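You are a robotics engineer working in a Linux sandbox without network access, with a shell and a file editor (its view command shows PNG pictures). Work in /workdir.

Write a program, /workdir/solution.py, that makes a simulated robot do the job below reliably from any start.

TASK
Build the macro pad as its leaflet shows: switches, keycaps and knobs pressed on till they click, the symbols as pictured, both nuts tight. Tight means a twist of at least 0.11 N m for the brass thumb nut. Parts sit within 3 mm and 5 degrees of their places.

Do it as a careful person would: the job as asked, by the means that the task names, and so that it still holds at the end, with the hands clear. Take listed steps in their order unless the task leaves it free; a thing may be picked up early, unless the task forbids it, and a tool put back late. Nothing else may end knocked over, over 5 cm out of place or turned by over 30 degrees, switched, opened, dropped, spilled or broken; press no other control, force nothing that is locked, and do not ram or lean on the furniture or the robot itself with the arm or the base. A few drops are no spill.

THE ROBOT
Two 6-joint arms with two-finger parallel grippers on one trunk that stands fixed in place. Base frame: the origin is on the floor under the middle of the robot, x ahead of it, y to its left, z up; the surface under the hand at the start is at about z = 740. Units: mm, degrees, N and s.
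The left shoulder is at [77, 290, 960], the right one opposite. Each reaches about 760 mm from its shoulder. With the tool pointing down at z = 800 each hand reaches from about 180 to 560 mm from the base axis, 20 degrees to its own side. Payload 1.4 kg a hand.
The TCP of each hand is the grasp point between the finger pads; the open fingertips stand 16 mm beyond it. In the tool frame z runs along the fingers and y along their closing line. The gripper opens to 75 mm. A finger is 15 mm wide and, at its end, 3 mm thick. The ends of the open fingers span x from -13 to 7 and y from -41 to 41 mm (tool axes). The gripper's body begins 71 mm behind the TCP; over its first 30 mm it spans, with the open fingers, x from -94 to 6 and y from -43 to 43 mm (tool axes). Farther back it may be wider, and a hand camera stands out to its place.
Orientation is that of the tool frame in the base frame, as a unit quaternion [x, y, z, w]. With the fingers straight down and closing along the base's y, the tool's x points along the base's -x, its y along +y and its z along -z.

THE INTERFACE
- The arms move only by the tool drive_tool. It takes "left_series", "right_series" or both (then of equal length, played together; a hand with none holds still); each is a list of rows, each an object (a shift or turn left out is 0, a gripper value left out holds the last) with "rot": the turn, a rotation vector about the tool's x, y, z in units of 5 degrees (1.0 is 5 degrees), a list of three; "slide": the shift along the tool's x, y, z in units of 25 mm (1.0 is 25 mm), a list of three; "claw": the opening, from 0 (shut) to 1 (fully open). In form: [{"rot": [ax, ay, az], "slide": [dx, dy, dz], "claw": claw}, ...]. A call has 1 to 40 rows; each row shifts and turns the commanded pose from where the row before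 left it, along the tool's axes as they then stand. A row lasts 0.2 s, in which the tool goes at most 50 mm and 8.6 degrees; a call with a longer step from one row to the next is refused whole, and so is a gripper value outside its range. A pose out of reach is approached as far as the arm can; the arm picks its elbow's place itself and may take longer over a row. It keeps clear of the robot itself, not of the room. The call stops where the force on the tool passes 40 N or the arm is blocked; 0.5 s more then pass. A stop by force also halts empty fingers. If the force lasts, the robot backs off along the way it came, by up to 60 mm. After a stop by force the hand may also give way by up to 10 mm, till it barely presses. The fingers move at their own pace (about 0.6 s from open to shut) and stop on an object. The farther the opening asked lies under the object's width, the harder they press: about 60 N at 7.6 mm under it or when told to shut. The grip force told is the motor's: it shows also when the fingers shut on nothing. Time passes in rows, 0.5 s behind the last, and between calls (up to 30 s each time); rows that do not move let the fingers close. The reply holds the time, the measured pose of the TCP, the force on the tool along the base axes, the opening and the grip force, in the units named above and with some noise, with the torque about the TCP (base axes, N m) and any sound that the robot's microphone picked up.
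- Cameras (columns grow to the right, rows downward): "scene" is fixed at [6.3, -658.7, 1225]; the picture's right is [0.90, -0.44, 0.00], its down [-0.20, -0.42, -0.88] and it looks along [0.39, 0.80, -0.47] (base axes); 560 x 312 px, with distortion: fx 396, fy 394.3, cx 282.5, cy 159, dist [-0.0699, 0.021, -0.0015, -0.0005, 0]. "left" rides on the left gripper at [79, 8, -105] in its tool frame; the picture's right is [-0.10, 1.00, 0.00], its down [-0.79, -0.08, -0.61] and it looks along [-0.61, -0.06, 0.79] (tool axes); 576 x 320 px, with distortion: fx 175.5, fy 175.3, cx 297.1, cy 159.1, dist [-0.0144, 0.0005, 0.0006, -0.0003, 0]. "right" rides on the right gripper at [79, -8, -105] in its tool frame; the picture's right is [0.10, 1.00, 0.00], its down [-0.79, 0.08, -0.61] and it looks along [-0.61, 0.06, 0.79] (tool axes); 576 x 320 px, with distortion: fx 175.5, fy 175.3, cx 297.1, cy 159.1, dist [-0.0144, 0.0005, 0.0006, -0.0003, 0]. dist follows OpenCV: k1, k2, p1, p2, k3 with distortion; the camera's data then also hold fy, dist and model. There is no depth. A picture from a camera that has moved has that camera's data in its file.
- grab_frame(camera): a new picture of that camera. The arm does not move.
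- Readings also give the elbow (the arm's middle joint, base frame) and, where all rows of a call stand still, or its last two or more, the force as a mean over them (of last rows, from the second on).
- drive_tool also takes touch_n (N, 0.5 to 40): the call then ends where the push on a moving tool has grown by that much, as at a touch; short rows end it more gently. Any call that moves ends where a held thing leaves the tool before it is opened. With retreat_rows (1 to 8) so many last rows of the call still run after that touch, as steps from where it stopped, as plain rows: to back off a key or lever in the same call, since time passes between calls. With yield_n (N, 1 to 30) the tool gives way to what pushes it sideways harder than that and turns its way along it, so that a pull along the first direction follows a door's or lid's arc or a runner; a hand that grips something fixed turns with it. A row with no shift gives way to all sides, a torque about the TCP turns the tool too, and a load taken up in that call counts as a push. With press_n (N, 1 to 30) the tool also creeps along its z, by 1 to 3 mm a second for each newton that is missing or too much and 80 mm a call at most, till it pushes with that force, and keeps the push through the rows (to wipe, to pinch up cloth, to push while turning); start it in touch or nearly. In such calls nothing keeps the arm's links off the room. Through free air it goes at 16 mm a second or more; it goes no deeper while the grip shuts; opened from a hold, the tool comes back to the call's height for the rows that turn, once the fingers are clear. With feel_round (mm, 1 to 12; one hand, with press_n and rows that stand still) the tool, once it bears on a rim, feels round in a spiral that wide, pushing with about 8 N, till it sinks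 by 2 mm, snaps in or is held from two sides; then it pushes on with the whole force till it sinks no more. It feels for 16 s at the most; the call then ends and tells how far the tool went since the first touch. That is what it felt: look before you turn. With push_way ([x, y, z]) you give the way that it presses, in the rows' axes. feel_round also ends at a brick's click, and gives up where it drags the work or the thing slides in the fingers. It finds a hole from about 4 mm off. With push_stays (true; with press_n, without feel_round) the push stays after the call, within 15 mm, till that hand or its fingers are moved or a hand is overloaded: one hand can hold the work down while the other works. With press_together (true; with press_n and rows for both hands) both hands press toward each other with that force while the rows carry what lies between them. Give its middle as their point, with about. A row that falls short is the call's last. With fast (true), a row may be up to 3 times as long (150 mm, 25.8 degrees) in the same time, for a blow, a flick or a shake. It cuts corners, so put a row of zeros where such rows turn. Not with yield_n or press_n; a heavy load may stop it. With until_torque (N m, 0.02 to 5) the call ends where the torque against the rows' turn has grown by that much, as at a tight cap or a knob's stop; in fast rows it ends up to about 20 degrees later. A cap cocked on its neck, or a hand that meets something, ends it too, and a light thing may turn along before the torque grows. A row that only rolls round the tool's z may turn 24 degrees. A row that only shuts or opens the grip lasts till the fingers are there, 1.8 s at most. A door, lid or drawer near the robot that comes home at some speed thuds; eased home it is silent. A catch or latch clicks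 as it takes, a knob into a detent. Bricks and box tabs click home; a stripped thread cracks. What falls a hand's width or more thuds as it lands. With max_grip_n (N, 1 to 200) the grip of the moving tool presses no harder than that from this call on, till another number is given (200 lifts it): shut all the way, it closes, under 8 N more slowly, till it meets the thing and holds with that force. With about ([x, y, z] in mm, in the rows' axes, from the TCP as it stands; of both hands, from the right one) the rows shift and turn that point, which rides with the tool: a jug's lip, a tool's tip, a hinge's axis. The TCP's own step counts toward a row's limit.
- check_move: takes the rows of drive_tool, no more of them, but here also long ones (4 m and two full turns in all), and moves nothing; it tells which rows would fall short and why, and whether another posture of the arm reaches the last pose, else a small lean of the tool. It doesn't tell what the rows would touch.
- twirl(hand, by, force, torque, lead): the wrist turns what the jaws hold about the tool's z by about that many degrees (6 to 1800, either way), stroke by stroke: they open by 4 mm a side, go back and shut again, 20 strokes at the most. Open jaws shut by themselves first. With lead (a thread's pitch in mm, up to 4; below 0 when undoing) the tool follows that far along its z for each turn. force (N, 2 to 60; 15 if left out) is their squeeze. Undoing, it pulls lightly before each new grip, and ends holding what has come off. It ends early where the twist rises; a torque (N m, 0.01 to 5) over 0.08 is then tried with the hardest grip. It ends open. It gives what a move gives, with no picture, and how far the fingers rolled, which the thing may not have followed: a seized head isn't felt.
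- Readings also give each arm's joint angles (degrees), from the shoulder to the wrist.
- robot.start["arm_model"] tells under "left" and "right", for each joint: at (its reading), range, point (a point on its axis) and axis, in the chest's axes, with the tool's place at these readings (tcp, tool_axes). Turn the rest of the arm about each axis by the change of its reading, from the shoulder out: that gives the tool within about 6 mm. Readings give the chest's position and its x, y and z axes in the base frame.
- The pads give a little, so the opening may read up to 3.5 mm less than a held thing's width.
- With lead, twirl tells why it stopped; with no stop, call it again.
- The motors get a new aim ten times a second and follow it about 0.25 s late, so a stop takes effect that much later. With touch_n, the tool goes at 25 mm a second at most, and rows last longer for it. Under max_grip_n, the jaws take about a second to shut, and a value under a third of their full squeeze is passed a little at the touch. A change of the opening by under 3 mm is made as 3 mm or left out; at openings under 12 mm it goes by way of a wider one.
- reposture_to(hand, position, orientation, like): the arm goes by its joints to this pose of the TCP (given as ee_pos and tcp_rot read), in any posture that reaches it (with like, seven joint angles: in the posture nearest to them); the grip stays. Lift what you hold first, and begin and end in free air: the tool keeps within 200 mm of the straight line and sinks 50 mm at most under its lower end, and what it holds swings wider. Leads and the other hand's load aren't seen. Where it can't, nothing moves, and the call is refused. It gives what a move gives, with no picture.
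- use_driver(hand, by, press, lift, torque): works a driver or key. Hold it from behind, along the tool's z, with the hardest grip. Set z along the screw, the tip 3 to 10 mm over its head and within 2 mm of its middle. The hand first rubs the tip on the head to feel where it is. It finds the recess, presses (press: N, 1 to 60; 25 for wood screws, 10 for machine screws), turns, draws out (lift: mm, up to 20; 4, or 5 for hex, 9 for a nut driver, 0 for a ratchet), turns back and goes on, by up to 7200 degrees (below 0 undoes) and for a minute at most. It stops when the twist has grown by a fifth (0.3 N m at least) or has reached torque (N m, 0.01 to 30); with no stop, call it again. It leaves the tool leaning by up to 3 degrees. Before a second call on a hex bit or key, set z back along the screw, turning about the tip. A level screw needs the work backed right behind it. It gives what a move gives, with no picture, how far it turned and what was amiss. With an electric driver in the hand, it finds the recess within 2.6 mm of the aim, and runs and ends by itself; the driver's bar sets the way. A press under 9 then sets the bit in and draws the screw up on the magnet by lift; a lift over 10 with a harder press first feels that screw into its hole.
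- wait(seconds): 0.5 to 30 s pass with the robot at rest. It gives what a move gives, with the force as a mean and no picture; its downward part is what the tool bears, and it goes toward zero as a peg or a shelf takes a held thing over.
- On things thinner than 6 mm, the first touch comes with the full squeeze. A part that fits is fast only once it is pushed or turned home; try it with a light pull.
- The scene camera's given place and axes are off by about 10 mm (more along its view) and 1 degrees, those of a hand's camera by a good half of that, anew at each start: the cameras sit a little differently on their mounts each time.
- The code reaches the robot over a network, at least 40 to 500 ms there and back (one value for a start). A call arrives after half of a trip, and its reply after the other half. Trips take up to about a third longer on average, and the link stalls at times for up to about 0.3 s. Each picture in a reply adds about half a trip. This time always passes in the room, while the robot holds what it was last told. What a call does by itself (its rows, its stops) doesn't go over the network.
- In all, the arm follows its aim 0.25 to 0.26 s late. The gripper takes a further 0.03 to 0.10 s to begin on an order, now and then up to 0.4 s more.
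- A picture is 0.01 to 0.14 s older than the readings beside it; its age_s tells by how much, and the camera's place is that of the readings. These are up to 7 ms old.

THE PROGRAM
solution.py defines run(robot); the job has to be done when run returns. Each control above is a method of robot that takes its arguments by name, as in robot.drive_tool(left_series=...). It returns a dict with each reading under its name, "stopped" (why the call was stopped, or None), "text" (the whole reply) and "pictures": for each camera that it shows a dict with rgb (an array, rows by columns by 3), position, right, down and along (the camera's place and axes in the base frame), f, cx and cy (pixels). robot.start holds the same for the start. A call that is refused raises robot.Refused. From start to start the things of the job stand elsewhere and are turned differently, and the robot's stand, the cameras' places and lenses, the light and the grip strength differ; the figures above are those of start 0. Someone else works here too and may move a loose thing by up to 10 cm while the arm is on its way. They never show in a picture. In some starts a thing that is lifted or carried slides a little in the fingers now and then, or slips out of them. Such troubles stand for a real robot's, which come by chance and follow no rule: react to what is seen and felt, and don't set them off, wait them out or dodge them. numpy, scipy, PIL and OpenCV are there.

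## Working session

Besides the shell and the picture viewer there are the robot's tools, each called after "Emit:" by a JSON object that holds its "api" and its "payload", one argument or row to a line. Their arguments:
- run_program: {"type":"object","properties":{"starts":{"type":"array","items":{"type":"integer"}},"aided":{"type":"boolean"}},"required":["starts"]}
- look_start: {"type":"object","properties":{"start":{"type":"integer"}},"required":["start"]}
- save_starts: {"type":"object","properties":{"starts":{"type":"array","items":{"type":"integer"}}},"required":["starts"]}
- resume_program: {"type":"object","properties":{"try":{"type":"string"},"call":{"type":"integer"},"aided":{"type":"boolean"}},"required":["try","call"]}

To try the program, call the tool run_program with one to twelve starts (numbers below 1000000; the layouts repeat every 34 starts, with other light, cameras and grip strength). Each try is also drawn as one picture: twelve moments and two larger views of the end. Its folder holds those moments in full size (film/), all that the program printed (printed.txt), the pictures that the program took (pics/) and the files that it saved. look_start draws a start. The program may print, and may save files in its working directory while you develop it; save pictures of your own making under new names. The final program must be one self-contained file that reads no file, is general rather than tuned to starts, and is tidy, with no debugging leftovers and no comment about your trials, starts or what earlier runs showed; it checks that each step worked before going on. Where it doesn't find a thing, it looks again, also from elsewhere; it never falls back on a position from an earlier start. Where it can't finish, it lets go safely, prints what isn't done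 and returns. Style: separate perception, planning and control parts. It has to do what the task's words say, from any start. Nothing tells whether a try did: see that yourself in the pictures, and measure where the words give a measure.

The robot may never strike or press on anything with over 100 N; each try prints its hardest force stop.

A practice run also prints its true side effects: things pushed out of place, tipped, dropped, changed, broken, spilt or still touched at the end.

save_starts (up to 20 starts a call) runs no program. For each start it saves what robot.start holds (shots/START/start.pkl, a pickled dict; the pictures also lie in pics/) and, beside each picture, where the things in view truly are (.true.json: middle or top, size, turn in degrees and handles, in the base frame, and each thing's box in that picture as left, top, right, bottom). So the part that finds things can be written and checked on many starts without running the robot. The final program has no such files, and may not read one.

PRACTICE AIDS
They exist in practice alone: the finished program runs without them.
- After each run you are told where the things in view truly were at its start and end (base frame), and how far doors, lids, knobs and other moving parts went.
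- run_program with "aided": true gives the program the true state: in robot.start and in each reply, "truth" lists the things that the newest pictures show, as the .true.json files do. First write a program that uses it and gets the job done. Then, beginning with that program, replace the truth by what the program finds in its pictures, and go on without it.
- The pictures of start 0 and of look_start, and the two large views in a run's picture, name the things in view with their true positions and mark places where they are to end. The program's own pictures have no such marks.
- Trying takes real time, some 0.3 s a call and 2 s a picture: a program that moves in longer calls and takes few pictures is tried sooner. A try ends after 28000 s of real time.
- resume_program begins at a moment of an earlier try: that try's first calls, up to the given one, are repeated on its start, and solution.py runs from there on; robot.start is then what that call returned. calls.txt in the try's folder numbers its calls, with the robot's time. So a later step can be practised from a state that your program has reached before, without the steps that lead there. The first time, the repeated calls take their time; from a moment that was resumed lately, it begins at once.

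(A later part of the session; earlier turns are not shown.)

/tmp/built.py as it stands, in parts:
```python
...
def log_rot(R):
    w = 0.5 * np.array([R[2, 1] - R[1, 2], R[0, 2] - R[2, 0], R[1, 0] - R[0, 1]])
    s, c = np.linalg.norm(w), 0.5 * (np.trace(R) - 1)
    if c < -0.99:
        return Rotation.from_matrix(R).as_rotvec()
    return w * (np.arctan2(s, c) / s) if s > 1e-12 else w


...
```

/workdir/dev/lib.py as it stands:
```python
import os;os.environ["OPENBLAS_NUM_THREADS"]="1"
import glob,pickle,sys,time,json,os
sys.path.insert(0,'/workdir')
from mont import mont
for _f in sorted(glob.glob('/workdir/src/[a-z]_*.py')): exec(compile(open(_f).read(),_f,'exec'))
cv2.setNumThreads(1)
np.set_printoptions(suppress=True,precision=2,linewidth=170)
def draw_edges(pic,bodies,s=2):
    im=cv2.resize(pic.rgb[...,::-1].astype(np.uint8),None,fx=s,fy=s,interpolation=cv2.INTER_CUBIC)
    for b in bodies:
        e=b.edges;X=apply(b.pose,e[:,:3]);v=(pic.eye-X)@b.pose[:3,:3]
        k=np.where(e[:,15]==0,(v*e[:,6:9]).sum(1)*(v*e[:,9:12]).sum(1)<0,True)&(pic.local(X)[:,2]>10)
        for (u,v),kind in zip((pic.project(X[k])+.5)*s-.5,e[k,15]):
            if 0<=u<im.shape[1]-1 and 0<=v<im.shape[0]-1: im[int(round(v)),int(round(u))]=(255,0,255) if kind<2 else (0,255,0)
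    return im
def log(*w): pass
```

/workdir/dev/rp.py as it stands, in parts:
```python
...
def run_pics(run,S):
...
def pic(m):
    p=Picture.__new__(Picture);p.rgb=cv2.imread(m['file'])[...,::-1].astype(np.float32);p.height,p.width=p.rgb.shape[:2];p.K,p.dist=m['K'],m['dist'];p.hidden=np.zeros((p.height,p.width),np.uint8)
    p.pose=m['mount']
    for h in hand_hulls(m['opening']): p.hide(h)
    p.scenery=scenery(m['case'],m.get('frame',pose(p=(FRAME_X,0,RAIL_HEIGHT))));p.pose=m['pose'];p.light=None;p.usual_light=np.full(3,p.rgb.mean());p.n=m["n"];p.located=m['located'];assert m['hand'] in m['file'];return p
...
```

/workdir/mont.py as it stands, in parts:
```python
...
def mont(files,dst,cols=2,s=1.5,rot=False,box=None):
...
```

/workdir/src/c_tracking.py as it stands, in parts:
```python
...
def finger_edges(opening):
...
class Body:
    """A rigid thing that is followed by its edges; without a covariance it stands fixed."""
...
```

```bash
cd /workdir; sed -n '1,7p;34,118p' runs/042_start2/log.txt | cut -c1-200; cat dev/rp.py
```

```text
0 origin [425.0 -120.0 752.0] 
0 locate 1 ((272 287) (211 234) (232 265)) [6.3 -29.9 2.3][0.2 2.6 1.5] 
0 locate 1 ((348 356) (178 229) (231 265)) [8.4 -19.1 -3.2][0.3 -3.4 0.1] 
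3 locate 1 ((247 260) (192 245) (213 261)) [20.0 5.5 -3.0][2.4 -1.7 0.3] 
5 locate 1 ((269 284) (158 175) (213 264)) [-3.7 -2.6 -0.6][0.4 -0.4 -0.1] 
10 locate 1 ((336 349) (199 240) (226 272)) [-7.0 -0.9 -1.5][0.0 1.0 -0.1] 
20 DONE finding the board clock 45 real 24 cpu 3
138 plan drag 1 [29.7 -118.0 19.9] 0.00 right -90.0 0.00 
147 pull 3.20 [-2.5 1.7 0.0] [9.8 0.9 0.4] [2.5 -1.7 -0.2][-0.0 0.0 -0.2] 
148 pull 3.20 [-6.1 1.2 0.0] [8.8 0.7 -0.5] [6.1 -1.2 -0.0][-0.0 0.1 -0.1] 
149 pull 4.40 [-6.7 1.4 0.0] [8.4 0.3 0.2] [6.7 -1.4 -0.1][-0.0 0.7 -0.1] 
150 pull 4.40 [-16.4 2.1 -0.0] [7.2 0.2 0.0] [16.4 -2.1 0.5][-0.3 -1.2 -0.2] 
151 pull 4.40 [-22.7 0.9 -0.0] [7.8 0.5 0.0] [22.7 -0.8 0.5][-0.3 -0.7 -0.2] 
155 plan drag 0 [29.7 117.8 19.9] 0.00 left 60.0 0.00 
169 pull 2.00 [-19.5 5.2 -0.0] [3.1 -1.2 -1.7] [19.4 -5.1 9.8][-1.1 -3.6 0.2] 
170 pull 3.20 [-33.9 -1.8 -0.0] [5.3 -3.2 0.0] [33.9 1.8 2.6][0.4 -2.3 0.8] 
171 pull 4.40 [-7.8 -3.3 0.0] [4.2 -3.1 -0.1] [7.9 3.3 -2.1][0.3 4.2 -0.4] 
172 pull 5.60 [-47.0 6.5 0.0] [-5.7 3.5 0.4] [46.9 -6.4 -3.7][-1.7 -5.9 0.9] 
173 pull 6.80 [3.0 -15.1 0.0] [4.3 -2.2 -1.2] [-2.8 15.0 -13.9][4.6 8.4 -1.4] 
174 pull 6.80 [-48.7 11.3 0.0] [-5.6 3.4 -0.1] [48.5 -11.2 -2.7][-4.8 -8.8 1.1] 
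175 pull 8.00 [6.8 -20.3 0.0] [3.4 -3.1 0.5] [-6.6 20.1 -20.6][6.9 9.6 -1.2] 
176 pull 8.00 [-49.0 12.5 0.0] [-0.2 0.7 -0.8] [48.8 -12.4 -0.4][-5.9 -10.2 1.2] 
177 pull 9.20 [13.8 -25.5 0.0] [3.3 -1.6 -0.5] [-13.6 25.3 -25.3][8.0 11.3 -1.5] 
178 pull 9.20 [-26.1 -2.0 0.0] [-12.2 7.9 -1.3] [26.0 2.0 -4.5][-3.5 -6.8 1.2] 
182 plan drag 0 [29.3 117.5 19.9] 0.02 left 60.0 0.00 
190 pull 2.00 [-17.5 3.3 -0.0] [2.3 -1.7 -0.1] [17.5 -3.3 6.6][-1.0 -3.3 0.3] 
191 pull 3.20 [-36.6 -3.0 -0.0] [5.1 -4.4 -0.1] [36.6 3.1 4.5][-0.3 -3.1 1.0] 
192 pull 4.40 [-9.1 -4.9 0.0] [4.6 -3.8 0.2] [9.2 4.9 -0.2][0.2 3.9 -0.8] 
193 pull 5.60 [-45.1 5.2 0.0] [-4.9 2.4 0.4] [45.0 -5.1 -5.0][-2.1 -5.8 0.9] 
194 pull 6.80 [5.9 -16.3 0.0] [4.5 -3.5 -0.1] [-5.8 16.2 -16.0][4.7 8.7 -1.4] 
195 pull 6.80 [-43.7 5.4 0.0] [-10.8 7.1 0.2] [43.5 -5.3 -4.1][-4.5 -8.5 1.4] 
196 pull 8.00 [12.2 -20.2 0.0] [5.0 -3.7 -0.1] [-11.9 20.0 -19.8][5.5 10.2 -1.6] 
197 pull 8.00 [-34.1 -0.1 0.0] [-10.3 6.5 -1.2] [33.9 0.2 -3.1][-4.1 -8.1 1.5] 
198 pull 9.20 [34.5 -15.7 0.0] [6.9 -4.9 0.0] [-34.2 15.7 -24.6][3.7 12.2 -2.5] 
199 reply left hand out of reach, approached as far as the arm can: row 4 (row 4: joint 4 at its end (1 is at the shoulder); short by 8.0 mm and 3.0 degrees) 
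199 pull 9.20 [8.3 -25.7 0.0] [-10.5 7.1 -1.7] [-8.4 25.7 -18.4][2.6 -0.9 2.0] 
200 reply left hand out of reach, approached as far as the arm can: row 3 (row 3: joint 4 at its end (1 is at the shoulder); short by 21.0 mm and 6.0 degrees) 
200 pull 9.20 [-46.8 11.9 -0.0] [10.3 -5.9 -3.1] [46.5 -11.8 11.4][-5.4 -11.8 2.0] 
201 pull 10.4 [4.1 -24.2 0.0] [6.3 -3.3 0.4] [-3.9 24.1 -49.5][7.2 9.1 -1.6] 
202 reply left hand out of reach, approached as far as the arm can: row 5 (row 5: joint 4 at its end (1 is at the shoulder); short by 4.0 mm and 2.0 degrees) 
202 pull 11.6 [-61.8 19.3 0.0] [-1.2 2.1 -1.5] [61.6 -19.2 -24.8][-7.1 -11.3 0.9] 
203 pull 12.8 [10.0 -24.9 0.0] [-2.7 1.5 -0.1] [-9.7 24.7 -37.8][9.1 12.9 -1.7] 
204 reply left hand out of reach, approached as far as the arm can: row 6 (row 6: joint 4 at its end (1 is at the shoulder); short by 9.0 mm and 4.0 degrees) 
204 pull 12.8 [-62.7 17.5 0.0] [0.4 0.6 -0.4] [62.5 -17.3 -4.6][-7.6 -12.6 2.0] 
205 pull 14.0 [17.6 -30.3 0.0] [1.8 -2.0 0.1] [-17.3 30.2 -48.3][10.3 14.5 -1.9] 
206 reply left hand out of reach, approached as far as the arm can: row 5 (row 5: joint 4 at its end (1 is at the shoulder); short by 7.0 mm and 3.0 degrees) 
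206 pull 14.0 [-34.7 -1.1 0.0] [-12.5 8.8 -2.3] [34.5 1.2 -11.7][-3.9 -7.6 1.2] 
207 pull 15.2 [63.3 3.8 0.0] [6.2 -4.3 -0.9] [-62.8 -3.8 -33.2][1.2 16.1 -5.6] 
211 locate 1 ((132 146) (3 121) (12 13)) [-0.0 0.6 -0.2][0.1 -0.0 0.2] 
211 plan drag 0 [29.6 129.7 19.9] 1.43 left -75.0 20.0 
212 reply left hand out of reach, approached as far as the arm can: row 1 (row 1: joint 4 at its end (1 is at the shoulder); short by 3.0 mm and 1.0 degrees) 
217 locate 1 ((95 138) (5 92) (194 265)) [0.3 -0.4 0.1][0.0 0.1 -0.0] 
217 TROUBLE the case is not where it was 
220 locate 1 ((157 161) (18 189) (182 200)) [1.0 1.3 -0.4][0.1 0.0 0.0] 
222 locate 1 ((147 155) (15 206) (247 283)) [-0.2 -1.2 -0.3][-0.0 -0.0 -0.2] 
224 locate 1 ((280 286) (20 227) (219 254)) [-0.3 -0.5 -0.2][0.1 -0.1 -0.1] 
224 plan drag 0 [29.5 117.4 19.9] 0.77 left 0.00 10.0 
232 pull 2.00 [-18.0 7.0 -0.0] [6.7 -3.9 -1.8] [18.0 -7.0 9.0][-1.5 -3.3 0.2] 
233 pull 2.00 [-31.7 -1.1 -0.0] [5.0 -4.0 -0.2] [31.6 1.1 3.1][0.7 -2.3 0.9] 
234 pull 3.20 [-13.0 -0.3 -0.0] [4.3 -3.2 -1.5] [13.0 0.3 1.2][0.1 2.1 -0.4] 
235 pull 4.40 [-36.1 3.1 0.0] [-3.6 4.5 1.2] [36.0 -3.1 -6.2][-0.3 -3.5 0.3] 
236 pull 5.60 [5.7 -13.3 0.0] [0.2 0.2 -1.9] [-5.6 13.2 -7.9][3.6 6.2 -1.0] 
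237 pull 5.60 [-36.0 7.9 0.0] [-6.2 4.6 -0.1] [35.8 -7.8 -2.7][-3.9 -7.0 0.7] 
238 pull 6.80 [8.4 -25.1 0.0] [4.4 -3.4 -0.1] [-8.2 24.9 -22.2][6.9 7.6 -0.6] 
239 pull 6.80 [-36.7 10.1 0.0] [-6.0 4.6 -1.5] [36.5 -10.0 -2.6][-5.7 -8.6 0.2] 
240 pull 8.00 [14.9 -30.6 0.0] [9.3 -7.1 -0.7] [-14.6 30.4 -24.0][8.0 9.0 -0.7] 
241 pull 8.00 [-28.7 2.8 0.0] [-9.5 8.4 -0.4] [28.6 -2.7 -12.3][-5.5 -8.4 0.7] 
242 pull 9.20 [26.0 -45.2 0.0] [8.2 -5.8 0.8] [-25.7 45.0 -28.8][9.6 10.5 -0.5] 
243 pull 9.20 [-7.9 -15.3 0.0] [-7.2 6.7 0.0] [7.9 15.3 -31.4][-2.1 -3.1 0.7] 
244 pull 10.4 [-75.3 35.0 -0.0] [10.0 -7.5 -0.9] [75.0 -34.7 8.4][-10.6 -13.9 1.0] 
245 pull 10.4 [-0.6 -21.0 0.0] [4.2 -3.1 -0.1] [0.9 20.7 -38.5][11.2 14.2 -1.3] 
246 pull 11.6 [-59.6 25.8 0.0] [-5.8 4.5 -0.1] [59.4 -25.7 -3.8][-8.6 -11.1 1.0] 
247 pull 12.8 [24.5 -38.2 0.0] [2.6 -1.0 -1.0] [-24.1 37.9 -49.9][13.0 16.5 -0.9] 
248 pull 12.8 [-5.8 -14.2 0.0] [-8.9 7.0 -0.9] [5.7 14.2 -19.8][-2.4 -3.6 1.1] 
249 pull 14.0 [-93.4 52.5 0.0] [8.4 -7.6 -2.1] [93.1 -52.2 -1.8][-0.2 -0.3 0.0] 
250 pull 14.0 [-1.3 -21.1 0.0] [2.7 -2.8 0.2] [1.7 20.7 -55.8][0.3 0.3 -0.0] 
251 pull 15.2 [-73.8 37.3 0.0] [-5.0 3.5 0.2] [73.6 -37.0 -8.8][-10.5 -14.1 1.0] 
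255 locate 1 ((240 252) (16 232) (223 249)) [0.7 -1.0 -0.3][-0.0 -0.3 0.0] 
255 DONE drawing the case nearer clock 719 real 512 cpu 98
255 plan fit switch [-17.0 296.9 8.2]y60t0 (left y-30 l0 o24 sq1 c0.0) 0.00 -90.0 
257 locate 1 ((226 233) (41 184) (265 300)) [0.2 -0.3 0.6][0.0 -0.0 0.2] 
257 hover 591 587 589 2.44 [-16.9 297.1 8.2]y60t0 [-16.8 297.0 7.9]y61t0 #257 <sw [-17 297 8] y150 t0>
261 locate 1 ((224 231) (37 198) (269 300)) [-0.2 -0.5 -0.1][0.0 0.0 -0.1] 
268 locate 1 ((225 230) (45 201) (260 300)) [0.2 0.5 -0.0][-0.0 -0.2 0.1] 
269 closed 0.00 14.5 [-0.8 0.0 0.4][0.1 0.3 -0.3] [1.9 0.0 13.8] wanted [1.5 0.0 14.2] <sw [-17 297 8] y150 t0> case[4.2 39.8]11.1
270 TROUBLE the switch does not lie well in the fingers 
275 locate 1 ((106 129) (5 89) (2 4)) [-0.2 -0.1 0.2][-0.1 -0.1 0.1] 
277 inspect [-17.0 296.9 8.2] 3 721 switch [-16.8 296.9 8.2]y60t0 (#273 #275 #277) <sw [-17 297 8] y150 t0>
277 spots 
280 locate 1 ((146 151) (11 202) (186 217)) [0.2 1.2 -0.2][0.2 0.0 0.1] 
282 locate 1 ((172 183) (7 212) (216 260)) [0.3 -0.7 -0.5][-0.0 -0.0 -0.2] 
284 locate 1 ((192 204) (14 134) (85 156)) [0.5 -0.3 -0.2][0.0 0.1 0.1] 
from lib import *
def run_pics(run,S):
    d=glob.glob(f'/workdir/runs/{int(run):03d}_start{S}*')[0];M=[]
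    with open(d+'/pics.pk','rb') as f:
        while 1:
            try: M.append(pickle.load(f))
            except EOFError: break
    F=sorted([f for f in glob.glob(d+'/pics/*.png') if not os.path.basename(f).startswith('000_')],key=lambda f:int(os.path.basename(f).split('_')[0]))
    F=F[len(F)-len(M):] if len(F)>=len(M) else F
    return {m['n']:dict(m,file=f) for m,f in zip(M,F)}
def pic(m):
    p=Picture.__new__(Picture);p.rgb=cv2.imread(m['file'])[...,::-1].astype(np.float32);p.height,p.width=p.rgb.shape[:2];p.K,p.dist=m['K'],m['dist'];p.hidden=np.zeros((p.height,p.width),np.uint8)
    p.pose=m['mount']
    for h in hand_hulls(m['opening']): p.hide(h)
    p.scenery=scenery(m['case'],m.get('frame',pose(p=(FRAME_X,0,RAIL_HEIGHT))));p.pose=m['pose'];p.light=None;p.usual_light=np.full(3,p.rgb.mean());p.n=m["n"];p.located=m['located'];assert m['hand'] in m['file'];return p
def crop(p,P,mm=17,size=150,label=''):
    uv=p.project(P);r=mm*p.K[0,0]/p.local(P)[2]
    u,v=np.meshgrid(np.linspace(-r,r,size)+uv[0],np.linspace(-r,r,size)+uv[1])
    im=cv2.remap(p.rgb.astype(np.uint8),u.astype(np.float32),v.astype(np.float32),cv2.INTER_CUBIC)[::-1,::-1,::-1].copy()
    im=np.clip(im*min(2.5,110/np.median(p.rgb)),0,255).astype(np.uint8)
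    cv2.putText(im,label or str(p.n),(2,10),0,0.35,(255,0,255),1);return im
def tip(m): return apply(m['pose']@inverse(m['mount']),(1.5,0,13))
if __name__=='__main__':
    # rp.py run start mode n...   mode: f (full, edges) | t (tip crop) | x,y,z (crop at a point)
    a=sys.argv;M=run_pics(a[1],a[2]);ims=[]
    N=[]
    for w in a[4:]: N+=[n for n in M if int(w.split('-')[0])<=n<=int(w.split('-')[-1])]
    for n in N:
        m=M[n];p=pic(m)
        if a[3]=='f':
            im=draw_edges(p,[Body(case_edges(),m['case']),Body(board_edges())],1)[::-1,::-1].copy();cv2.putText(im,str(n),(2,12),0,.45,(255,0,255),1);ims.append(im)
        elif a[3][0]=='t': ims.append(crop(p,tip(m),float(a[3][1:] or 30),200))
        else:
            v=list(map(float,a[3].split(',')));ims.append(crop(p,np.array(v[:3]),(v+[25])[3],200))
    mont(ims,'/workdir/v/a.png',2 if a[3]=='f' else min(6,len(ims)),1)
```

```bash
cd /workdir; cat src/e_estimation.py; sed -n 1,200p src/c_tracking.py
```

```text
# =============================================================================
# Perception: where a hand truly is
# =============================================================================
class HandModel:
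    """Maps joint readings to the true pose of the camera and the tool in the world. A Kalman filter
    learns the errors of the stand, the wrist and the joints from the pictures."""
    STAND, WRIST, OFFSET, GAIN, LEAD, LOCAL = (slice(i, i + 6) for i in range(0, 36, 6))
    MIDDLE = np.radians([15, 40, 80, 60, 90, 0])
    LOCAL_SPREAD = np.radians([0.15, 0.15, 0.2, 0.25, 0.2, 0.3])

    def __init__(self, kinematics, picture):
        self.kinematics = kinematics
        self.given_mount = inverse(kinematics.tool) @ picture.reported
        self.mount, self.mount_covariance = self.given_mount, spread((5, 5, 6), 0.5)
        self.begin(np.eye(4))

    def begin(self, board):
        """Starts afresh from a rough pose of the board in the base frame."""
        self.stand = inverse(board)
        self.x = np.zeros(36)
        self.x[self.LEAD] = (-0.4, 0, 0, 0, 0, 0)
        self.P = np.diag(np.r_[np.diag(spread((1, 1, 3), 0.3)), np.diag(spread(5, 2)),
                               np.radians([1, 1, 1.5, 2, 2, 2]) ** 2, np.full(6, 0.015 ** 2),
                               np.full(6, 0.25 ** 2), self.LOCAL_SPREAD ** 2])
        H = carry(self.stand[:3, 3])
        self.P[self.STAND, self.STAND] += H @ spread((12, 12, 0), (0, 0, 2)) @ H.T

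    @property
    def base(self):
        """The base frame's pose in the world."""
        return nudged(self.stand, self.x[self.STAND])

    def _camera_on_wrist(self):
        return nudged(np.eye(4), self.x[self.WRIST]) @ self.given_mount

    def _shift(self, lead):
        return self.x[self.OFFSET] + self.x[self.LOCAL] + self.x[self.LEAD] * np.clip(lead, -0.012, 0.012)

    def _true_joints(self, q, lead):
        return q + self._shift(lead) + self.x[self.GAIN] * (q - self.MIDDLE)

    def camera(self, q, lead):
        return self.base @ self.kinematics.forward(self._true_joints(q, lead)) @ self._camera_on_wrist()

    def tool(self, q, lead=0.0):
        return self.camera(q, lead) @ inverse(self.mount)

    def joints(self, T, lead=0.0):
        """The readings at which the tool has the pose T, or each pose of a stack."""
        q = self.kinematics.solve(inverse(self.base) @ T @ self.mount @ inverse(self._camera_on_wrist()))
        return self.MIDDLE + (q - self._shift(lead) - self.MIDDLE) / (1 + self.x[self.GAIN])

    def jacobian(self, q, lead, point):
        """How a point that rides with the hand moves, in the world, with each joint."""
        base = self.base
        T, J = self.kinematics.jacobian(self._true_joints(q, lead))
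        R = np.kron(np.eye(2), base[:3, :3])
        return carry(point - apply(base, T[:3, 3])) @ R @ J

    def predict(self, q, lead):
        """The camera's pose, its covariance and its derivative by the filter's state."""
        camera, base = self.camera(q, lead), self.base
        eye = camera[:3, 3]
        wrist = base @ self.kinematics.forward(self._true_joints(q, lead))
        J = self.jacobian(q, lead, eye)
        H = np.hstack([carry(eye - base[:3, 3]), carry(eye - wrist[:3, 3]) @ np.kron(np.eye(2), wrist[:3, :3]),
                       J, J * (q - self.MIDDLE), J * np.clip(lead, -0.012, 0.012), J])
        return camera, H @ self.P @ H.T, H

    def moved(self, step):
        """What was learned of the last posture fades with the way that the joints go."""
        keep = np.ones(36)
        keep[self.LOCAL] = np.exp(-0.02 - np.linalg.norm(step) / 1.5 - np.abs(step))
        self.x = self.x * keep
        self.P = self.P * np.outer(keep, keep)
        self.P[self.LOCAL, self.LOCAL] += np.diag((1 - keep[self.LOCAL] ** 2) * self.LOCAL_SPREAD ** 2)

    def learn(self, H, step, before, after):
        """Takes in a fit that moved the camera by `step` and narrowed its covariance."""
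        information = np.linalg.inv(after) - np.linalg.inv(before)
        gain = self.P @ H.T @ np.linalg.inv(np.eye(6) + information @ (H @ self.P @ H.T + spread(0.1, 0.03)))
        self.x = self.x + gain @ np.linalg.solve(after, step)
        self.P = self.P - gain @ information @ H @ self.P
        self.P = (self.P + self.P.T) / 2

    def fit_mount(self, picture, opening):
        """Refines the camera's place on the hand from the outline of the empty fingers."""
        picture.pose = self.mount
        wide = self.mount_covariance[2, 2] > 4
        fit = EdgeFit(picture, self.mount_covariance, [Body(finger_edges(opening))]).run(14 if wide else 4)
        if fit.share_found() > 0.55:
            self.mount, self.mount_covariance = picture.pose, fit.block(picture) + spread(0.03, 0.001)
        return fit.share_found() > 0.55


# =============================================================================
# Perception: pictures, and the poses of the large things from their edges
# =============================================================================
class Picture:
    """A hand camera's picture, with its lens and its pose in the world."""
    blur = 0.7

    def __init__(self, data):
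        self.rgb = np.asarray(data["rgb"], np.float32)
        self.height, self.width = self.rgb.shape[:2]
        self.K = np.array([[data["f"], 0, data["cx"]], [0, data.get("fy", data["f"]), data["cy"]], [0, 0, 1]])
        self.dist = np.array(data.get("dist", np.zeros(5)), float)
        axes = np.array([data["right"], data["down"], data["along"]]).T
        self.reported = pose(Rotation.from_matrix(axes).as_matrix(), data["position"])
        self.pose, self.scenery = self.reported, []
        self.light, self.usual_light = None, np.full(3, self.rgb.mean())
        self.hidden = np.zeros((self.height, self.width), np.uint8)

    @property
    def eye(self):
        return self.pose[:3, 3]

    def local(self, points):
        return (np.asarray(points, float) - self.eye) @ self.pose[:3, :3]

    def project(self, points):
        return self.project_local(self.local(points))

    def project_local(self, X):
        depth = np.maximum(X[..., 2], 1.0)
        x, y = X[..., 0] / depth, X[..., 1] / depth
        k1, k2, p1, p2 = self.dist[:4]
        r = np.minimum(x * x + y * y, 6.0)
        gain = 1 + k1 * r + k2 * r * r
        near = r < 6
        u = x * gain + near * (2 * p1 * x * y + p2 * (r + 2 * x * x))
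        v = y * gain + near * (p1 * (r + 2 * y * y) + 2 * p2 * x * y)
        return np.stack([self.K[0, 0] * u + self.K[0, 2], self.K[1, 1] * v + self.K[1, 2]], -1)

    def rays(self, uv):
        xy = cv2.undistortPoints(np.array(uv, float).reshape(-1, 1, 2), self.K, self.dist).reshape(-1, 2)
        return np.c_[xy, np.ones(len(xy))] @ self.pose[:3, :3].T

    def on_level(self, uv, z):
        """Where the rays through these pixels meet the level z."""
        rays = self.rays(uv)
        return self.eye + rays * ((z - self.eye[2]) / np.minimum(rays[:, 2:], -1e-3))

    def sample(self, uv, image=None):
        uv = uv.astype(np.float32)
        return cv2.remap(self.rgb if image is None else image, uv[..., 0], uv[..., 1], cv2.INTER_LINEAR,
                         borderMode=cv2.BORDER_REPLICATE)

    def outline(self, points):
        return cv2.convexHull(self.project(points).astype(np.float32))[:, 0]

    def hide(self, points, margin=1):
        """Marks the convex hull of the points as covered."""
        outline = [np.rint(np.clip(self.outline(points), -5000, 5000) * 8).astype(np.int32)]
        cv2.fillPoly(self.hidden, outline, 1, shift=3)
        cv2.polylines(self.hidden, outline, True, 1, 2 * margin, shift=3)

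    def shows(self, uv):
        """Which pixels lie in the picture and off the robot's own hand."""
        uv = np.clip(uv, -9, 9999).astype(np.float32)
        flat = uv.reshape(-1, uv.shape[-2], 2)
        blocked = cv2.remap(self.hidden, flat[..., 0], flat[..., 1], cv2.INTER_NEAREST, borderValue=1)
        return blocked.reshape(uv.shape[:-1]) == 0


OUTLINE, CREASE, LINE = range(3)
WARM = np.array([1.0, 0.0, -1.0])
BRIGHT = np.array([1.0, 1.0, 1.0]) / 3
BLUISH = np.array([0.0, -0.5, 1.5])


def edge(a, b, face, other, contrast, kind=OUTLINE, spacing=4.0):
    """Samples along an edge between two faces, one to a row. `contrast` weighs the colours so that
    the step from outside to inside comes to about 1 or more, as a share of the brightness."""
    a, b = np.array(a, float), np.array(b, float)
    count = max(2, round(np.linalg.norm(b - a) / spacing))
    points = a + np.outer((np.arange(count) + 0.5) / count, b - a)
    return np.c_[points, np.tile(np.r_[unit(b - a), face, other, contrast, kind], (count, 1))]


def rim(middle, half, z, face, contrast, kind=OUTLINE, hole=False, spacing=4.0, trim=0.0):
    """The four edges round a level rectangle, or round a rectangular hole."""
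    rows = []
    for side in np.array([[1, 0, 0], [0, 1, 0], [-1, 0, 0], [0, -1, 0]], float):
        along = np.cross(UP, side)
        size = np.r_[half, 0]
        centre, reach = np.r_[middle, z] + side * size, along * (size - trim)
        rows.append(edge(centre - reach, centre + reach, face, -side if hole else side, contrast, kind, spacing))
    return np.vstack(rows)


def round_hole(y, radius, z, contrast):
    angles = np.linspace(0, 2 * np.pi, int(radius * 3) + 3, endpoint=False)
    out = np.c_[np.cos(angles), np.sin(angles), 0 * angles]
    same = np.ones((len(out), 1))
    return np.c_[out * radius + (0, y, z), np.cross(UP, out), same * UP, -out, same * contrast, same * CREASE]


def board_edges():
    rows = [rim((0, 0), MAT, 0, UP, -WARM / 0.25, CREASE, spacing=5)]
    for x in np.arange(-106, 100, 20.0):
        rows.append(edge((x, -286, 0), (x, 274, 0), UP, (1, 0, 0), BRIGHT / 0.03, LINE, 10))
    for y in np.arange(-286, 280, 20.0):
        rows.append(edge((-106, y, 0), (94, y, 0), UP, (0, 1, 0), BRIGHT / 0.03, LINE, 10))
    for pad in PADS:
        rows += [rim(pad, (PAD_HALF, PAD_HALF), z, face, -BRIGHT / 0.4, trim=1)
                 for z, face in ((PAD_HEIGHT, UP), (0, -UP))]
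    return np.vstack(rows)


def case_edges(open_sockets=range(5)):
    rows = [rim((0, 0), PLATE - 0.5, CASE_FEET - CASE_HEIGHT, -UP, -BRIGHT / 0.35, spacing=7),
            rim((0, 0), PLATE + (0.3, -0.1), -0.35, UP, -BRIGHT / 0.35, spacing=3)]
    rows += [rim((0, SOCKETS_Y[i]), (SOCKET_HALF + 0.1,) * 2, 0, UP, BLUISH / 0.4, CREASE, True, 3, 1)
             for i in open_sockets]
    return np.vstack(rows)


def frame_edges(loose=True):
    rows = [rim((0, 0), PLATE, FRAME_HEIGHT, UP, WARM / 0.5, spacing=3, trim=4),
            rim((0, 0), PLATE - 0.5, 0.4, -UP, WARM / 0.5, spacing=5, trim=4),
            rim((0, WINDOW_Y), WINDOW - 0.2, FRAME_HEIGHT, UP, WARM / 0.5, hole=True, spacing=3, trim=1)]
    if loose:
        rows += [round_hole(y, 3.0, FRAME_HEIGHT, WARM / 0.6) for y in STUDS_Y]
        rows += [round_hole(y, 6.2, FRAME_HEIGHT, WARM / 0.6) for y in SHAFTS_Y]
    return np.vstack(rows)


def finger_edges(opening):
    rows, dark, front = [], -BRIGHT / 0.5, (1, 0, 0)
    for side in (-1, 1):
        outer = [(FINGER_FRONT, side * (opening / 2 + thick), z) for z, _, thick in FINGER]
        inner = [(FINGER_FRONT, side * opening / 2, z) for z, _, _ in FINGER]
        back = [(x, side * opening / 2, z) for z, x, _ in FINGER]
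        inward = (0, -side, 0)
        rows += [edge(outer[0], outer[1], front, unit((0, side, 0.17)), dark, spacing=2),
                 edge(outer[1], outer[2], front, unit((0, side, 0.4)), dark, spacing=2)[:10],
                 edge(inner[0], inner[1], front, inward, dark, spacing=2),
                 edge(inner[0], back[0], inward, UP, dark, spacing=2)[1:],
                 edge(back[0], back[1], inward, (-0.8, 0, 0.6), dark, spacing=2)]
    return np.vstack(rows)


def corners(low, high):
    return np.array(np.meshgrid(*zip(low, high))).reshape(3, -1).T.astype(float)


def hand_hulls(opening):
    """The fingers and the palm as convex sets of points in the tool frame."""
    hulls = [corners(*PALM), corners((-52, -opening / 2 - 26, -80), (8, opening / 2 + 26, -58))]
    for side in (-1, 1):
        rings = [corners((x, side * opening / 2, z), (FINGER_FRONT, side * (opening / 2 + thick), z))
                 for z, x, thick in FINGER]
        hulls += [np.vstack(pair) for pair in zip(rings, rings[1:])]
    return hulls


def box(T, low, high):
    """A box as its middle's pose and its half sizes."""
    low, high = np.array(low, float), np.array(high, float)
    return T @ pose(p=(low + high) / 2), (high - low) / 2


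def frame_boxes():
    """The wooden frame as four boxes round its window."""
    (x, y), (a, b) = PLATE, WINDOW
    spans = [(-x, -y, -a, y), (a, -y, x, y), (-a, -y, a, WINDOW_Y - b), (-a, WINDOW_Y + b, a, y)]
    return [box(np.eye(4), (x0, y0, 0), (x1, y1, FRAME_HEIGHT)) for x0, y0, x1, y1 in spans]


def slab(T, half, low, high):
    return box(T, (*np.negative(half), low), (*half, high))


def posts(case):
    """The studs and the shafts as boxes."""
    return [slab(case @ pose(p=(0, y, 0)), (radius, radius), 0, height)
            for ys, radius, height in ((STUDS_Y, 2.0, STUD_HEIGHT), (SHAFTS_Y, 3.0, SHAFT_HEIGHT)) for y in ys]


def board_boxes():
    boxes = [slab(np.eye(4), BOARD, TABLE_Z, 0)]
    boxes += [slab(pose(p=(*pad, 0)), (PAD_HALF, PAD_HALF), 0, PAD_HEIGHT) for pad in PADS]
    return boxes + [slab(pose(p=(FRAME_X, y, 0)), RAIL, 0, RAIL_HEIGHT) for y in RAILS_Y]


def scenery(case, frame):
    """All the large things as boxes, in the order in which they are drawn; holes are flat ones."""
    boxes = board_boxes() + [slab(np.eye(4), MAT, 0, 0.01), slab(case, PLATE, CASE_FEET - CASE_HEIGHT, 0)] + posts(case)
    boxes += [slab(case @ pose(p=(0, y, 0)), (SOCKET_HALF, SOCKET_HALF), 0, 0.01) for y in SOCKETS_Y]
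    boxes += [(frame @ T, half) for T, half in frame_boxes()]
    boxes += [slab(frame @ pose(p=(0, y, FRAME_HEIGHT)), (half, half), 0, 0.01)
              for ys, half in ((STUDS_Y, 2.7), (SHAFTS_Y, 5.5)) for y in ys]
```

```bash
cd /workdir/dev; cat > fg.py <<'E'
from rp import *
a=sys.argv;M=run_pics(a[1],a[2]);ims=[]
N=[]
for w in a[3:]: N+=[n for n in M if int(w.split('-')[0])<=n<=int(w.split('-')[-1])]
for n in N:
    m=M[n];p=pic(m);p.hidden[:]=0;p.pose=m['mount']
    im=draw_edges(p,[Body(finger_edges(m['opening']))],1)[::-1,::-1].copy();cv2.putText(im,f"{n} {m['hand']}",(2,12),0,.45,(255,0,255),1);ims.append(im)
    print(n,m['hand'],m['mount'][:3,3].round(2),np.degrees(log_rot(m['mount'][:3,:3])).round(2),m['opening'])
mont(ims,'/workdir/v/a.png',2,1)
E
python fg.py 42 2 2-16 268 303
```

```text
3 left [  78.29    7.33 -104.26] [-28.5  -31.37  91.72] 75.1
5 left [  81.1     1.79 -116.62] [-28.75 -31.57  92.01] 75.1
7 left [  81.1     1.79 -116.62] [-28.75 -31.57  92.01] 75.1
10 right [  84.6    -8.74 -105.72] [-30.07 -27.39  80.94] 75.1
12 right [  84.35   -8.82 -105.87] [-29.97 -27.26  80.93] 75.1
14 right [  84.23   -9.   -105.95] [-29.96 -27.15  80.9 ] 75.1
16 right [  84.09   -9.18 -106.02] [-29.95 -27.04  80.87] 20.0
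268 left [  81.1     1.79 -116.62] [-28.75 -31.57  92.01] 24.1
303 right [  84.09   -9.18 -106.02] [-29.95 -27.04  80.87] 24.1
```

View /workdir/v/a.png

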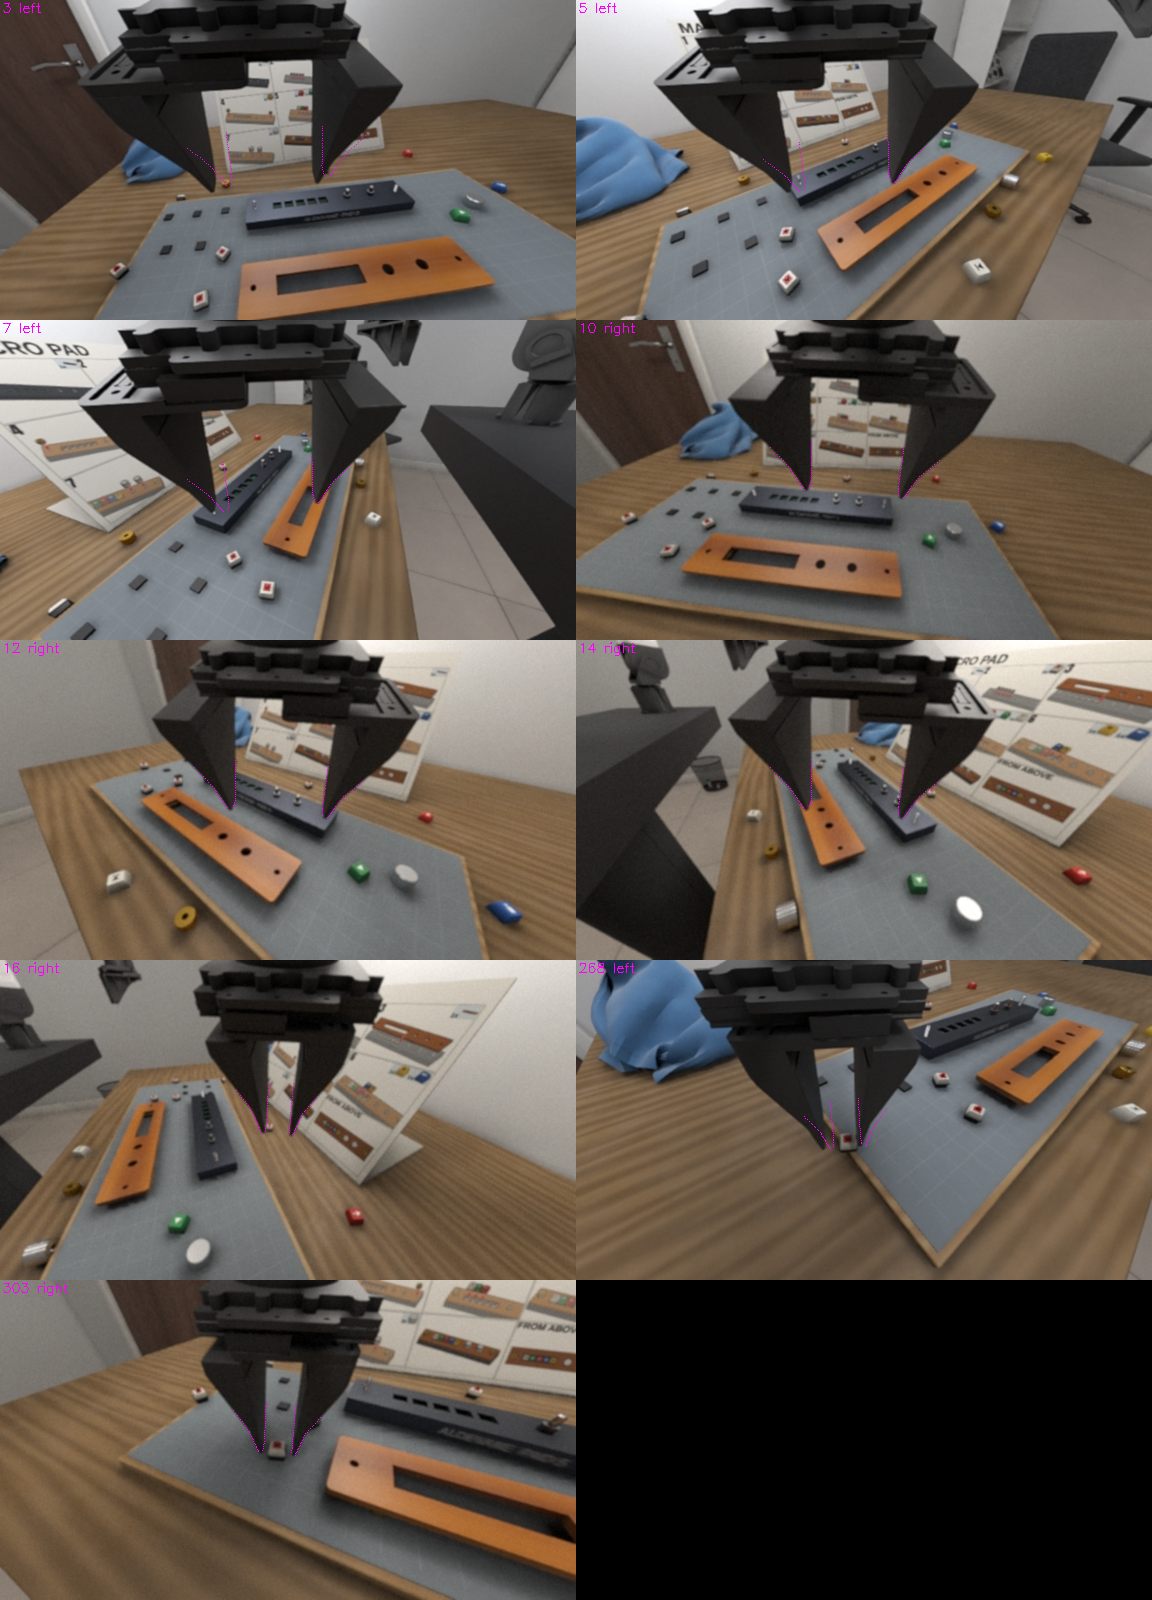

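```bash
cd /workdir; sed -n 200,360p src/c_tracking.py; ls shots | wc -l; ls shots | tr '\n' ' '; cat dev/off.py | head -40
```

```text
              for ys, half in ((STUDS_Y, 2.7), (SHAFTS_Y, 5.5)) for y in ys]
    return sorted(boxes, key=lambda entry: round(entry[0][2, 3] + entry[1][2], 3))


def behind(eye, points, boxes):
    """Which points are hidden from the eye by one of the boxes."""
    hidden = np.zeros(len(points), bool)
    for T, half in boxes:
        start = (eye - T[:3, 3]) @ T[:3, :3]
        ray = (points - eye) @ T[:3, :3] + 1e-9
        a, b = (-half - start) / ray, (half - start) / ray
        enter, leave = np.minimum(a, b).max(1), np.maximum(a, b).min(1)
        hidden |= (enter < leave) & (leave > 0) & (enter < 1)
    return hidden


def spread(shift, turn_deg):
    """Covariance of a pose from its spread in mm and degrees (one value, or one for each axis)."""
    return np.diag(np.r_[np.broadcast_to(shift, 3), np.radians(np.broadcast_to(turn_deg, 3))] ** 2 + 1e-12)


class Body:
    """A rigid thing that is followed by its edges; without a covariance it stands fixed."""

    def __init__(self, edges, T=np.eye(4), covariance=None, boxes=()):
        self.edges, self.pose, self.covariance, self.boxes = edges, T, covariance, boxes
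        self.seen, self.found, self.lost = 0, 0, False

    def solids(self):
        return [(self.pose @ T, half) for T, half in self.boxes]


class EdgeFit:
    """Moves the camera and the free bodies till their edges lie on those of the picture."""
    STEP = 0.5

    def __init__(self, picture, covariance, bodies, screens=()):
        self.picture, self.bodies, self.screens = picture, bodies, list(screens)
        self.free = [picture] + [body for body in bodies if body.covariance is not None]
        self.first = [thing.pose for thing in self.free]
        self.prior = np.zeros((6 * len(self.free),) * 2)
        for i, block in enumerate([covariance] + [body.covariance for body in self.free[1:]]):
            self.prior[6 * i:6 * i + 6, 6 * i:6 * i + 6] = block
        self.root = np.linalg.cholesky(self.prior)
        self.x = np.zeros(len(self.prior))
        self.covariance = self.prior

    def _set(self, x):
        self.x = x
        for thing, first, step in zip(self.free, self.first, (self.root @ x).reshape(-1, 6)):
            thing.pose = nudged(first, step)

    def _look(self, reach, lines):
        """For every visible sample: how the picture answers along its normal, and its Jacobian."""
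        picture = self.picture
        owner = np.concatenate([np.full(len(body.edges), i) for i, body in enumerate(self.bodies)])
        rows = np.vstack([np.c_[apply(body.pose, body.edges[:, :3]),
                                (body.edges[:, 3:12].reshape(-1, 3) @ body.pose[:3, :3].T).reshape(-1, 9),
                                body.edges[:, 12:]] for body in self.bodies])
        X, kind = rows[:, :3], rows[:, 15]
        view = unit(picture.eye - X)
        front, other = (view * rows[:, 6:9]).sum(1), (view * rows[:, 9:12]).sum(1)
        local = picture.local(X)
        keep = np.where(kind == OUTLINE, front * other < 0, front > 0.15) & (local[:, 2] > 20)
        keep &= (kind != LINE) | (lines & (front * picture.K[0, 0] > 0.45 * local[:, 2]))
        keep[keep] = picture.shows(picture.project_local(local[keep])[None])[0] if keep.any() else []
        outward = np.where(kind[:, None] == OUTLINE, rows[:, 6:9] + rows[:, 9:12], rows[:, 9:12])
        boxes = self.screens + [solid for body in self.bodies for solid in body.solids()]
        keep[keep] = ~behind(picture.eye, X[keep] + 0.8 * outward[keep] + 0.2 * view[keep], boxes)
        rows, X, kind, local, owner, outward = (a[keep] for a in (rows, X, kind, local, owner, outward))
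        if not len(rows):
            return None

        uv = picture.project_local(local)
        tangent = unit(picture.project(X + 0.5 * rows[:, 3:6]) - uv)
        normal = tangent[:, ::-1] * (1, -1)
        normal *= np.sign(((picture.project(X + outward) - uv) * normal).sum(1))[:, None]
        offsets = np.arange(-reach - 2, reach + 2.1, self.STEP)
        path = uv[:, None] + normal[:, None] * offsets[:, None]
        width = np.where(kind == LINE, 2.5, 1.0)[:, None, None] * tangent[:, None]
        colours = sum(picture.sample(path + k * width) for k in (-1, -0.5, 0, 0.5, 1)) / 5
        value = np.einsum("ijk,ik->ij", colours, rows[:, 12:15])
        light = colours.mean(2)
        light = (light[:, :-8] + light[:, 8:]) / 2 + 10
        step = value[:, 2:-6] - value[:, 6:-2]
        ridge = value[:, 4:-4] - (value[:, :-8] + value[:, 8:]) / 2
        answer = np.where(kind[:, None] == LINE, ridge, step)
        clear = picture.shows(path)
        answer *= clear[:, :-8] & clear[:, 8:]

        pull = np.c_[normal, -(normal * local[:, :2]).sum(1) / local[:, 2]] * picture.K[0, 0] / local[:, 2:]
        pull = pull @ picture.pose[:3, :3].T
        J = np.zeros((len(X), len(self.x)))
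        J[:, :6] = -np.c_[pull, np.cross(X - picture.eye, pull)]
        for i, body in enumerate(self.free[1:], 1):
            own = owner == self.bodies.index(body)
            J[own, 6 * i:6 * i + 6] = np.c_[pull, np.cross(X - body.pose[:3, 3], pull)][own]
        return offsets[4:-4], answer, answer / light, J @ self.root, kind, owner

    def search(self, reach):
        """Finds the best match within the priors, from far off, by ever narrower random trials."""
        seen = self._look(reach, False)
        if seen is None:
            return
        offsets, _, strength, J, _, _ = seen
        strength, J = strength[::2], J[::2]
        score = np.clip(strength - 0.2, 0, 0.8).astype(np.float32)
        random = np.random.default_rng(0)
        mean, root = self.x, 1.3 * np.eye(len(self.x))
        for blur in reach / self.STEP * 0.3 * 0.72 ** np.arange(7):
            width = 2 * int(blur) + 1
            soft = cv2.blur(cv2.dilate(score, np.ones((1, width))), (width, 1), borderType=cv2.BORDER_CONSTANT)
            trials = mean + random.standard_normal((500, len(mean))) @ root.T
            index = np.rint(((trials - self.x) @ J.T - offsets[0]) / self.STEP).astype(int)
            total = soft[np.arange(len(J)), np.clip(index, 0, len(offsets) - 1)].sum(1) - 0.5 * (trials ** 2).sum(1)
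            best = trials[np.argsort(-total)[:40]]
            mean = best.mean(0)
            root = np.linalg.cholesky(0.75 * np.cov(best.T) + 0.25 * root @ root.T)
        self._set(mean)

    def refine(self, reach, lines=False):
        """Robust least squares on the nearest edges."""
        seen = self._look(reach, lines)
        if seen is None:
            return
        offsets, answer, strength, J, kind, owner = seen
        peak = (answer[:, 1:-1] >= answer[:, :-2]) & (answer[:, 1:-1] > answer[:, 2:])
        peak &= (answer[:, :-2] > 0) & (answer[:, 2:] > 0) & (strength[:, 1:-1] > 0.35)
        merit = peak * np.minimum(strength[:, 1:-1], 1.5) * np.exp(-0.5 * (offsets[1:-1] / (0.7 * reach)) ** 2)
        at, each = merit.argmax(1) + 1, np.arange(len(J))
        left, top, right = (answer[each, at + k] for k in (-1, 0, 1))
        miss = offsets[at] + self.STEP * 0.5 * (left - right) / np.minimum(left - 2 * top + right, -1e-6)
        trust = peak.any(1) * np.minimum(strength[each, at], 1) / np.where(kind == LINE, 0.9, 0.7) ** 2
        step = np.zeros(len(self.x))
        for scale in np.geomspace(max(reach / 2, 0.4), max(reach / 6, 0.4), 5):
            weight = trust / (1 + ((miss - J @ step) / scale) ** 2) ** 2
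            normal = (J.T * weight) @ J + np.eye(len(step))
            step = np.linalg.solve(normal, (J.T * weight) @ miss - self.x)
        self.covariance = self.root @ np.linalg.solve(normal, self.root.T)
        good = (trust > 0) & (np.abs(miss - J @ step) < 0.8)
        for i, body in enumerate(self.bodies):
            own = (owner == i) & (kind != LINE)
            body.seen, body.found = own.sum(), (own & good).sum()
        self._set(self.x + step)

    def run(self, reach):
        while reach > 5:
            self.search(reach)
            reach /= 2.5
        for reach, lines in ((4, False), (2.5, False), (2, True), (1.5, True)):
            self.refine(reach, lines)
        return self

    def block(self, thing):
        i = 6 * self.free.index(thing)
        return self.covariance[i:i + 6, i:i + 6]

    def share_found(self):
        return sum(body.found for body in self.bodies) / (sum(body.seen for body in self.bodies) + 10)
36
0 1 10 11 12 13 14 15 16 17 18 19 2 20 21 22 23 24 25 26 27 28 29 3 30 31 32 33 34 35 4 5 6 7 8 9 # offline: first locate on the start pictures, and plans for all layouts
from dbg import *
os.chdir('/workdir');import tr
class R:
    Refused=KeyError
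    def __init__(s,n): s.start=pickle.load(open(f'/workdir/shots/{n}/start.pkl','rb'));s.truth=tr.truth(n)
def bear(n):
    r=R(n);c=Cell(r);pics={k:Picture(v) for k,v in r.start['pictures'].items()};ok=[]
    for a in c.arms:
        p=pics[a.hand];ok.append(a.model.fit_mount(p,a.opening));c.mask(a,p);p.pose=p.reported
    B=find_board(pics.values(),740.);o=np.array([t for t in r.truth if 'frame' in t['name']][0]['centre'])+[60,0,-13];out=[]
    for a in c.arms:
        a.model.begin(B);k=1 if c.locate(a,pics[a.hand]) else 2 if c.locate(a,pics[a.hand],6) else 0
        out.append((k,round((c.board.found+c.case.found+c.frame.found)/(1+c.board.seen+c.case.seen+c.frame.seen),2),int(c.case.lost),int(c.frame.lost),(inverse(a.model.base)[:2,3]-o[:2]).round().astype(int).tolist()))
    return n,[int(x) for x in ok],(B[:2,3]-o[:2]).round(),yaw_of(B).round(),out
if __name__=='__main__':
    from multiprocessing import Pool
    for x in Pool(2).map(bear,range(36)): print(*x)
```

Emit:
{"api": "save_starts", "payload": {
  "starts": [100,101,102,103,104,105,106,107,108,109,110,111,112,113,114,115,116,117,118,119]
}}

```text
shots/100: start.pkl, pics/000_scene.true.json, pics/000_right.true.json, pics/000_left.true.json
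shots/101: start.pkl, pics/000_scene.true.json, pics/000_right.true.json, pics/000_left.true.json
shots/102: start.pkl, pics/000_scene.true.json, pics/000_right.true.json, pics/000_left.true.json
shots/103: start.pkl, pics/000_scene.true.json, pics/000_right.true.json, pics/000_left.true.json
shots/104: start.pkl, pics/000_scene.true.json, pics/000_right.true.json, pics/000_left.true.json
shots/105: start.pkl, pics/000_scene.true.json, pics/000_right.true.json, pics/000_left.true.json
shots/106: start.pkl, pics/000_scene.true.json, pics/000_right.true.json, pics/000_left.true.json
shots/107: start.pkl, pics/000_scene.true.json, pics/000_right.true.json, pics/000_left.true.json
shots/108: start.pkl, pics/000_scene.true.json, pics/000_right.true.json, pics/000_left.true.json
shots/109: start.pkl, pics/000_scene.true.json, pics/000_right.true.json, pics/000_left.true.json
shots/110: start.pkl, pics/000_scene.true.json, pics/000_right.true.json, pics/000_left.true.json
shots/111: start.pkl, pics/000_scene.true.json, pics/000_right.true.json, pics/000_left.true.json
shots/112: start.pkl, pics/000_scene.true.json, pics/000_right.true.json, pics/000_left.true.json
shots/113: start.pkl, pics/000_scene.true.json, pics/000_right.true.json, pics/000_left.true.json
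shots/114: start.pkl, pics/000_scene.true.json, pics/000_right.true.json, pics/000_left.true.json
shots/115: start.pkl, pics/000_scene.true.json, pics/000_right.true.json, pics/000_left.true.json
shots/116: start.pkl, pics/000_scene.true.json, pics/000_right.true.json, pics/000_left.true.json
shots/117: start.pkl, pics/000_scene.true.json, pics/000_right.true.json, pics/000_left.true.json
shots/118: start.pkl, pics/000_scene.true.json, pics/000_right.true.json, pics/000_left.true.json
shots/119: start.pkl, pics/000_scene.true.json, pics/000_right.true.json, pics/000_left.true.json
```

Emit:
{"api": "save_starts", "payload": {
  "starts": [120,121,122,123,124,125,126,127,128,129,130,131,132,133,134,135,136,137,138,139]
}}

```text
shots/120: start.pkl, pics/000_scene.true.json, pics/000_right.true.json, pics/000_left.true.json
shots/121: start.pkl, pics/000_scene.true.json, pics/000_right.true.json, pics/000_left.true.json
shots/122: start.pkl, pics/000_scene.true.json, pics/000_right.true.json, pics/000_left.true.json
shots/123: start.pkl, pics/000_scene.true.json, pics/000_right.true.json, pics/000_left.true.json
shots/124: start.pkl, pics/000_scene.true.json, pics/000_right.true.json, pics/000_left.true.json
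shots/125: start.pkl, pics/000_scene.true.json, pics/000_right.true.json, pics/000_left.true.json
shots/126: start.pkl, pics/000_scene.true.json, pics/000_right.true.json, pics/000_left.true.json
shots/127: start.pkl, pics/000_scene.true.json, pics/000_right.true.json, pics/000_left.true.json
shots/128: start.pkl, pics/000_scene.true.json, pics/000_right.true.json, pics/000_left.true.json
shots/129: start.pkl, pics/000_scene.true.json, pics/000_right.true.json, pics/000_left.true.json
shots/130: start.pkl, pics/000_scene.true.json, pics/000_right.true.json, pics/000_left.true.json
shots/131: start.pkl, pics/000_scene.true.json, pics/000_right.true.json, pics/000_left.true.json
shots/132: start.pkl, pics/000_scene.true.json, pics/000_right.true.json, pics/000_left.true.json
shots/133: start.pkl, pics/000_scene.true.json, pics/000_right.true.json, pics/000_left.true.json
shots/134: start.pkl, pics/000_scene.true.json, pics/000_right.true.json, pics/000_left.true.json
shots/135: start.pkl, pics/000_scene.true.json, pics/000_right.true.json, pics/000_left.true.json
shots/136: start.pkl, pics/000_scene.true.json, pics/000_right.true.json, pics/000_left.true.json
shots/137: start.pkl, pics/000_scene.true.json, pics/000_right.true.json, pics/000_left.true.json
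shots/138: start.pkl, pics/000_scene.true.json, pics/000_right.true.json, pics/000_left.true.json
shots/139: start.pkl, pics/000_scene.true.json, pics/000_right.true.json, pics/000_left.true.json
```

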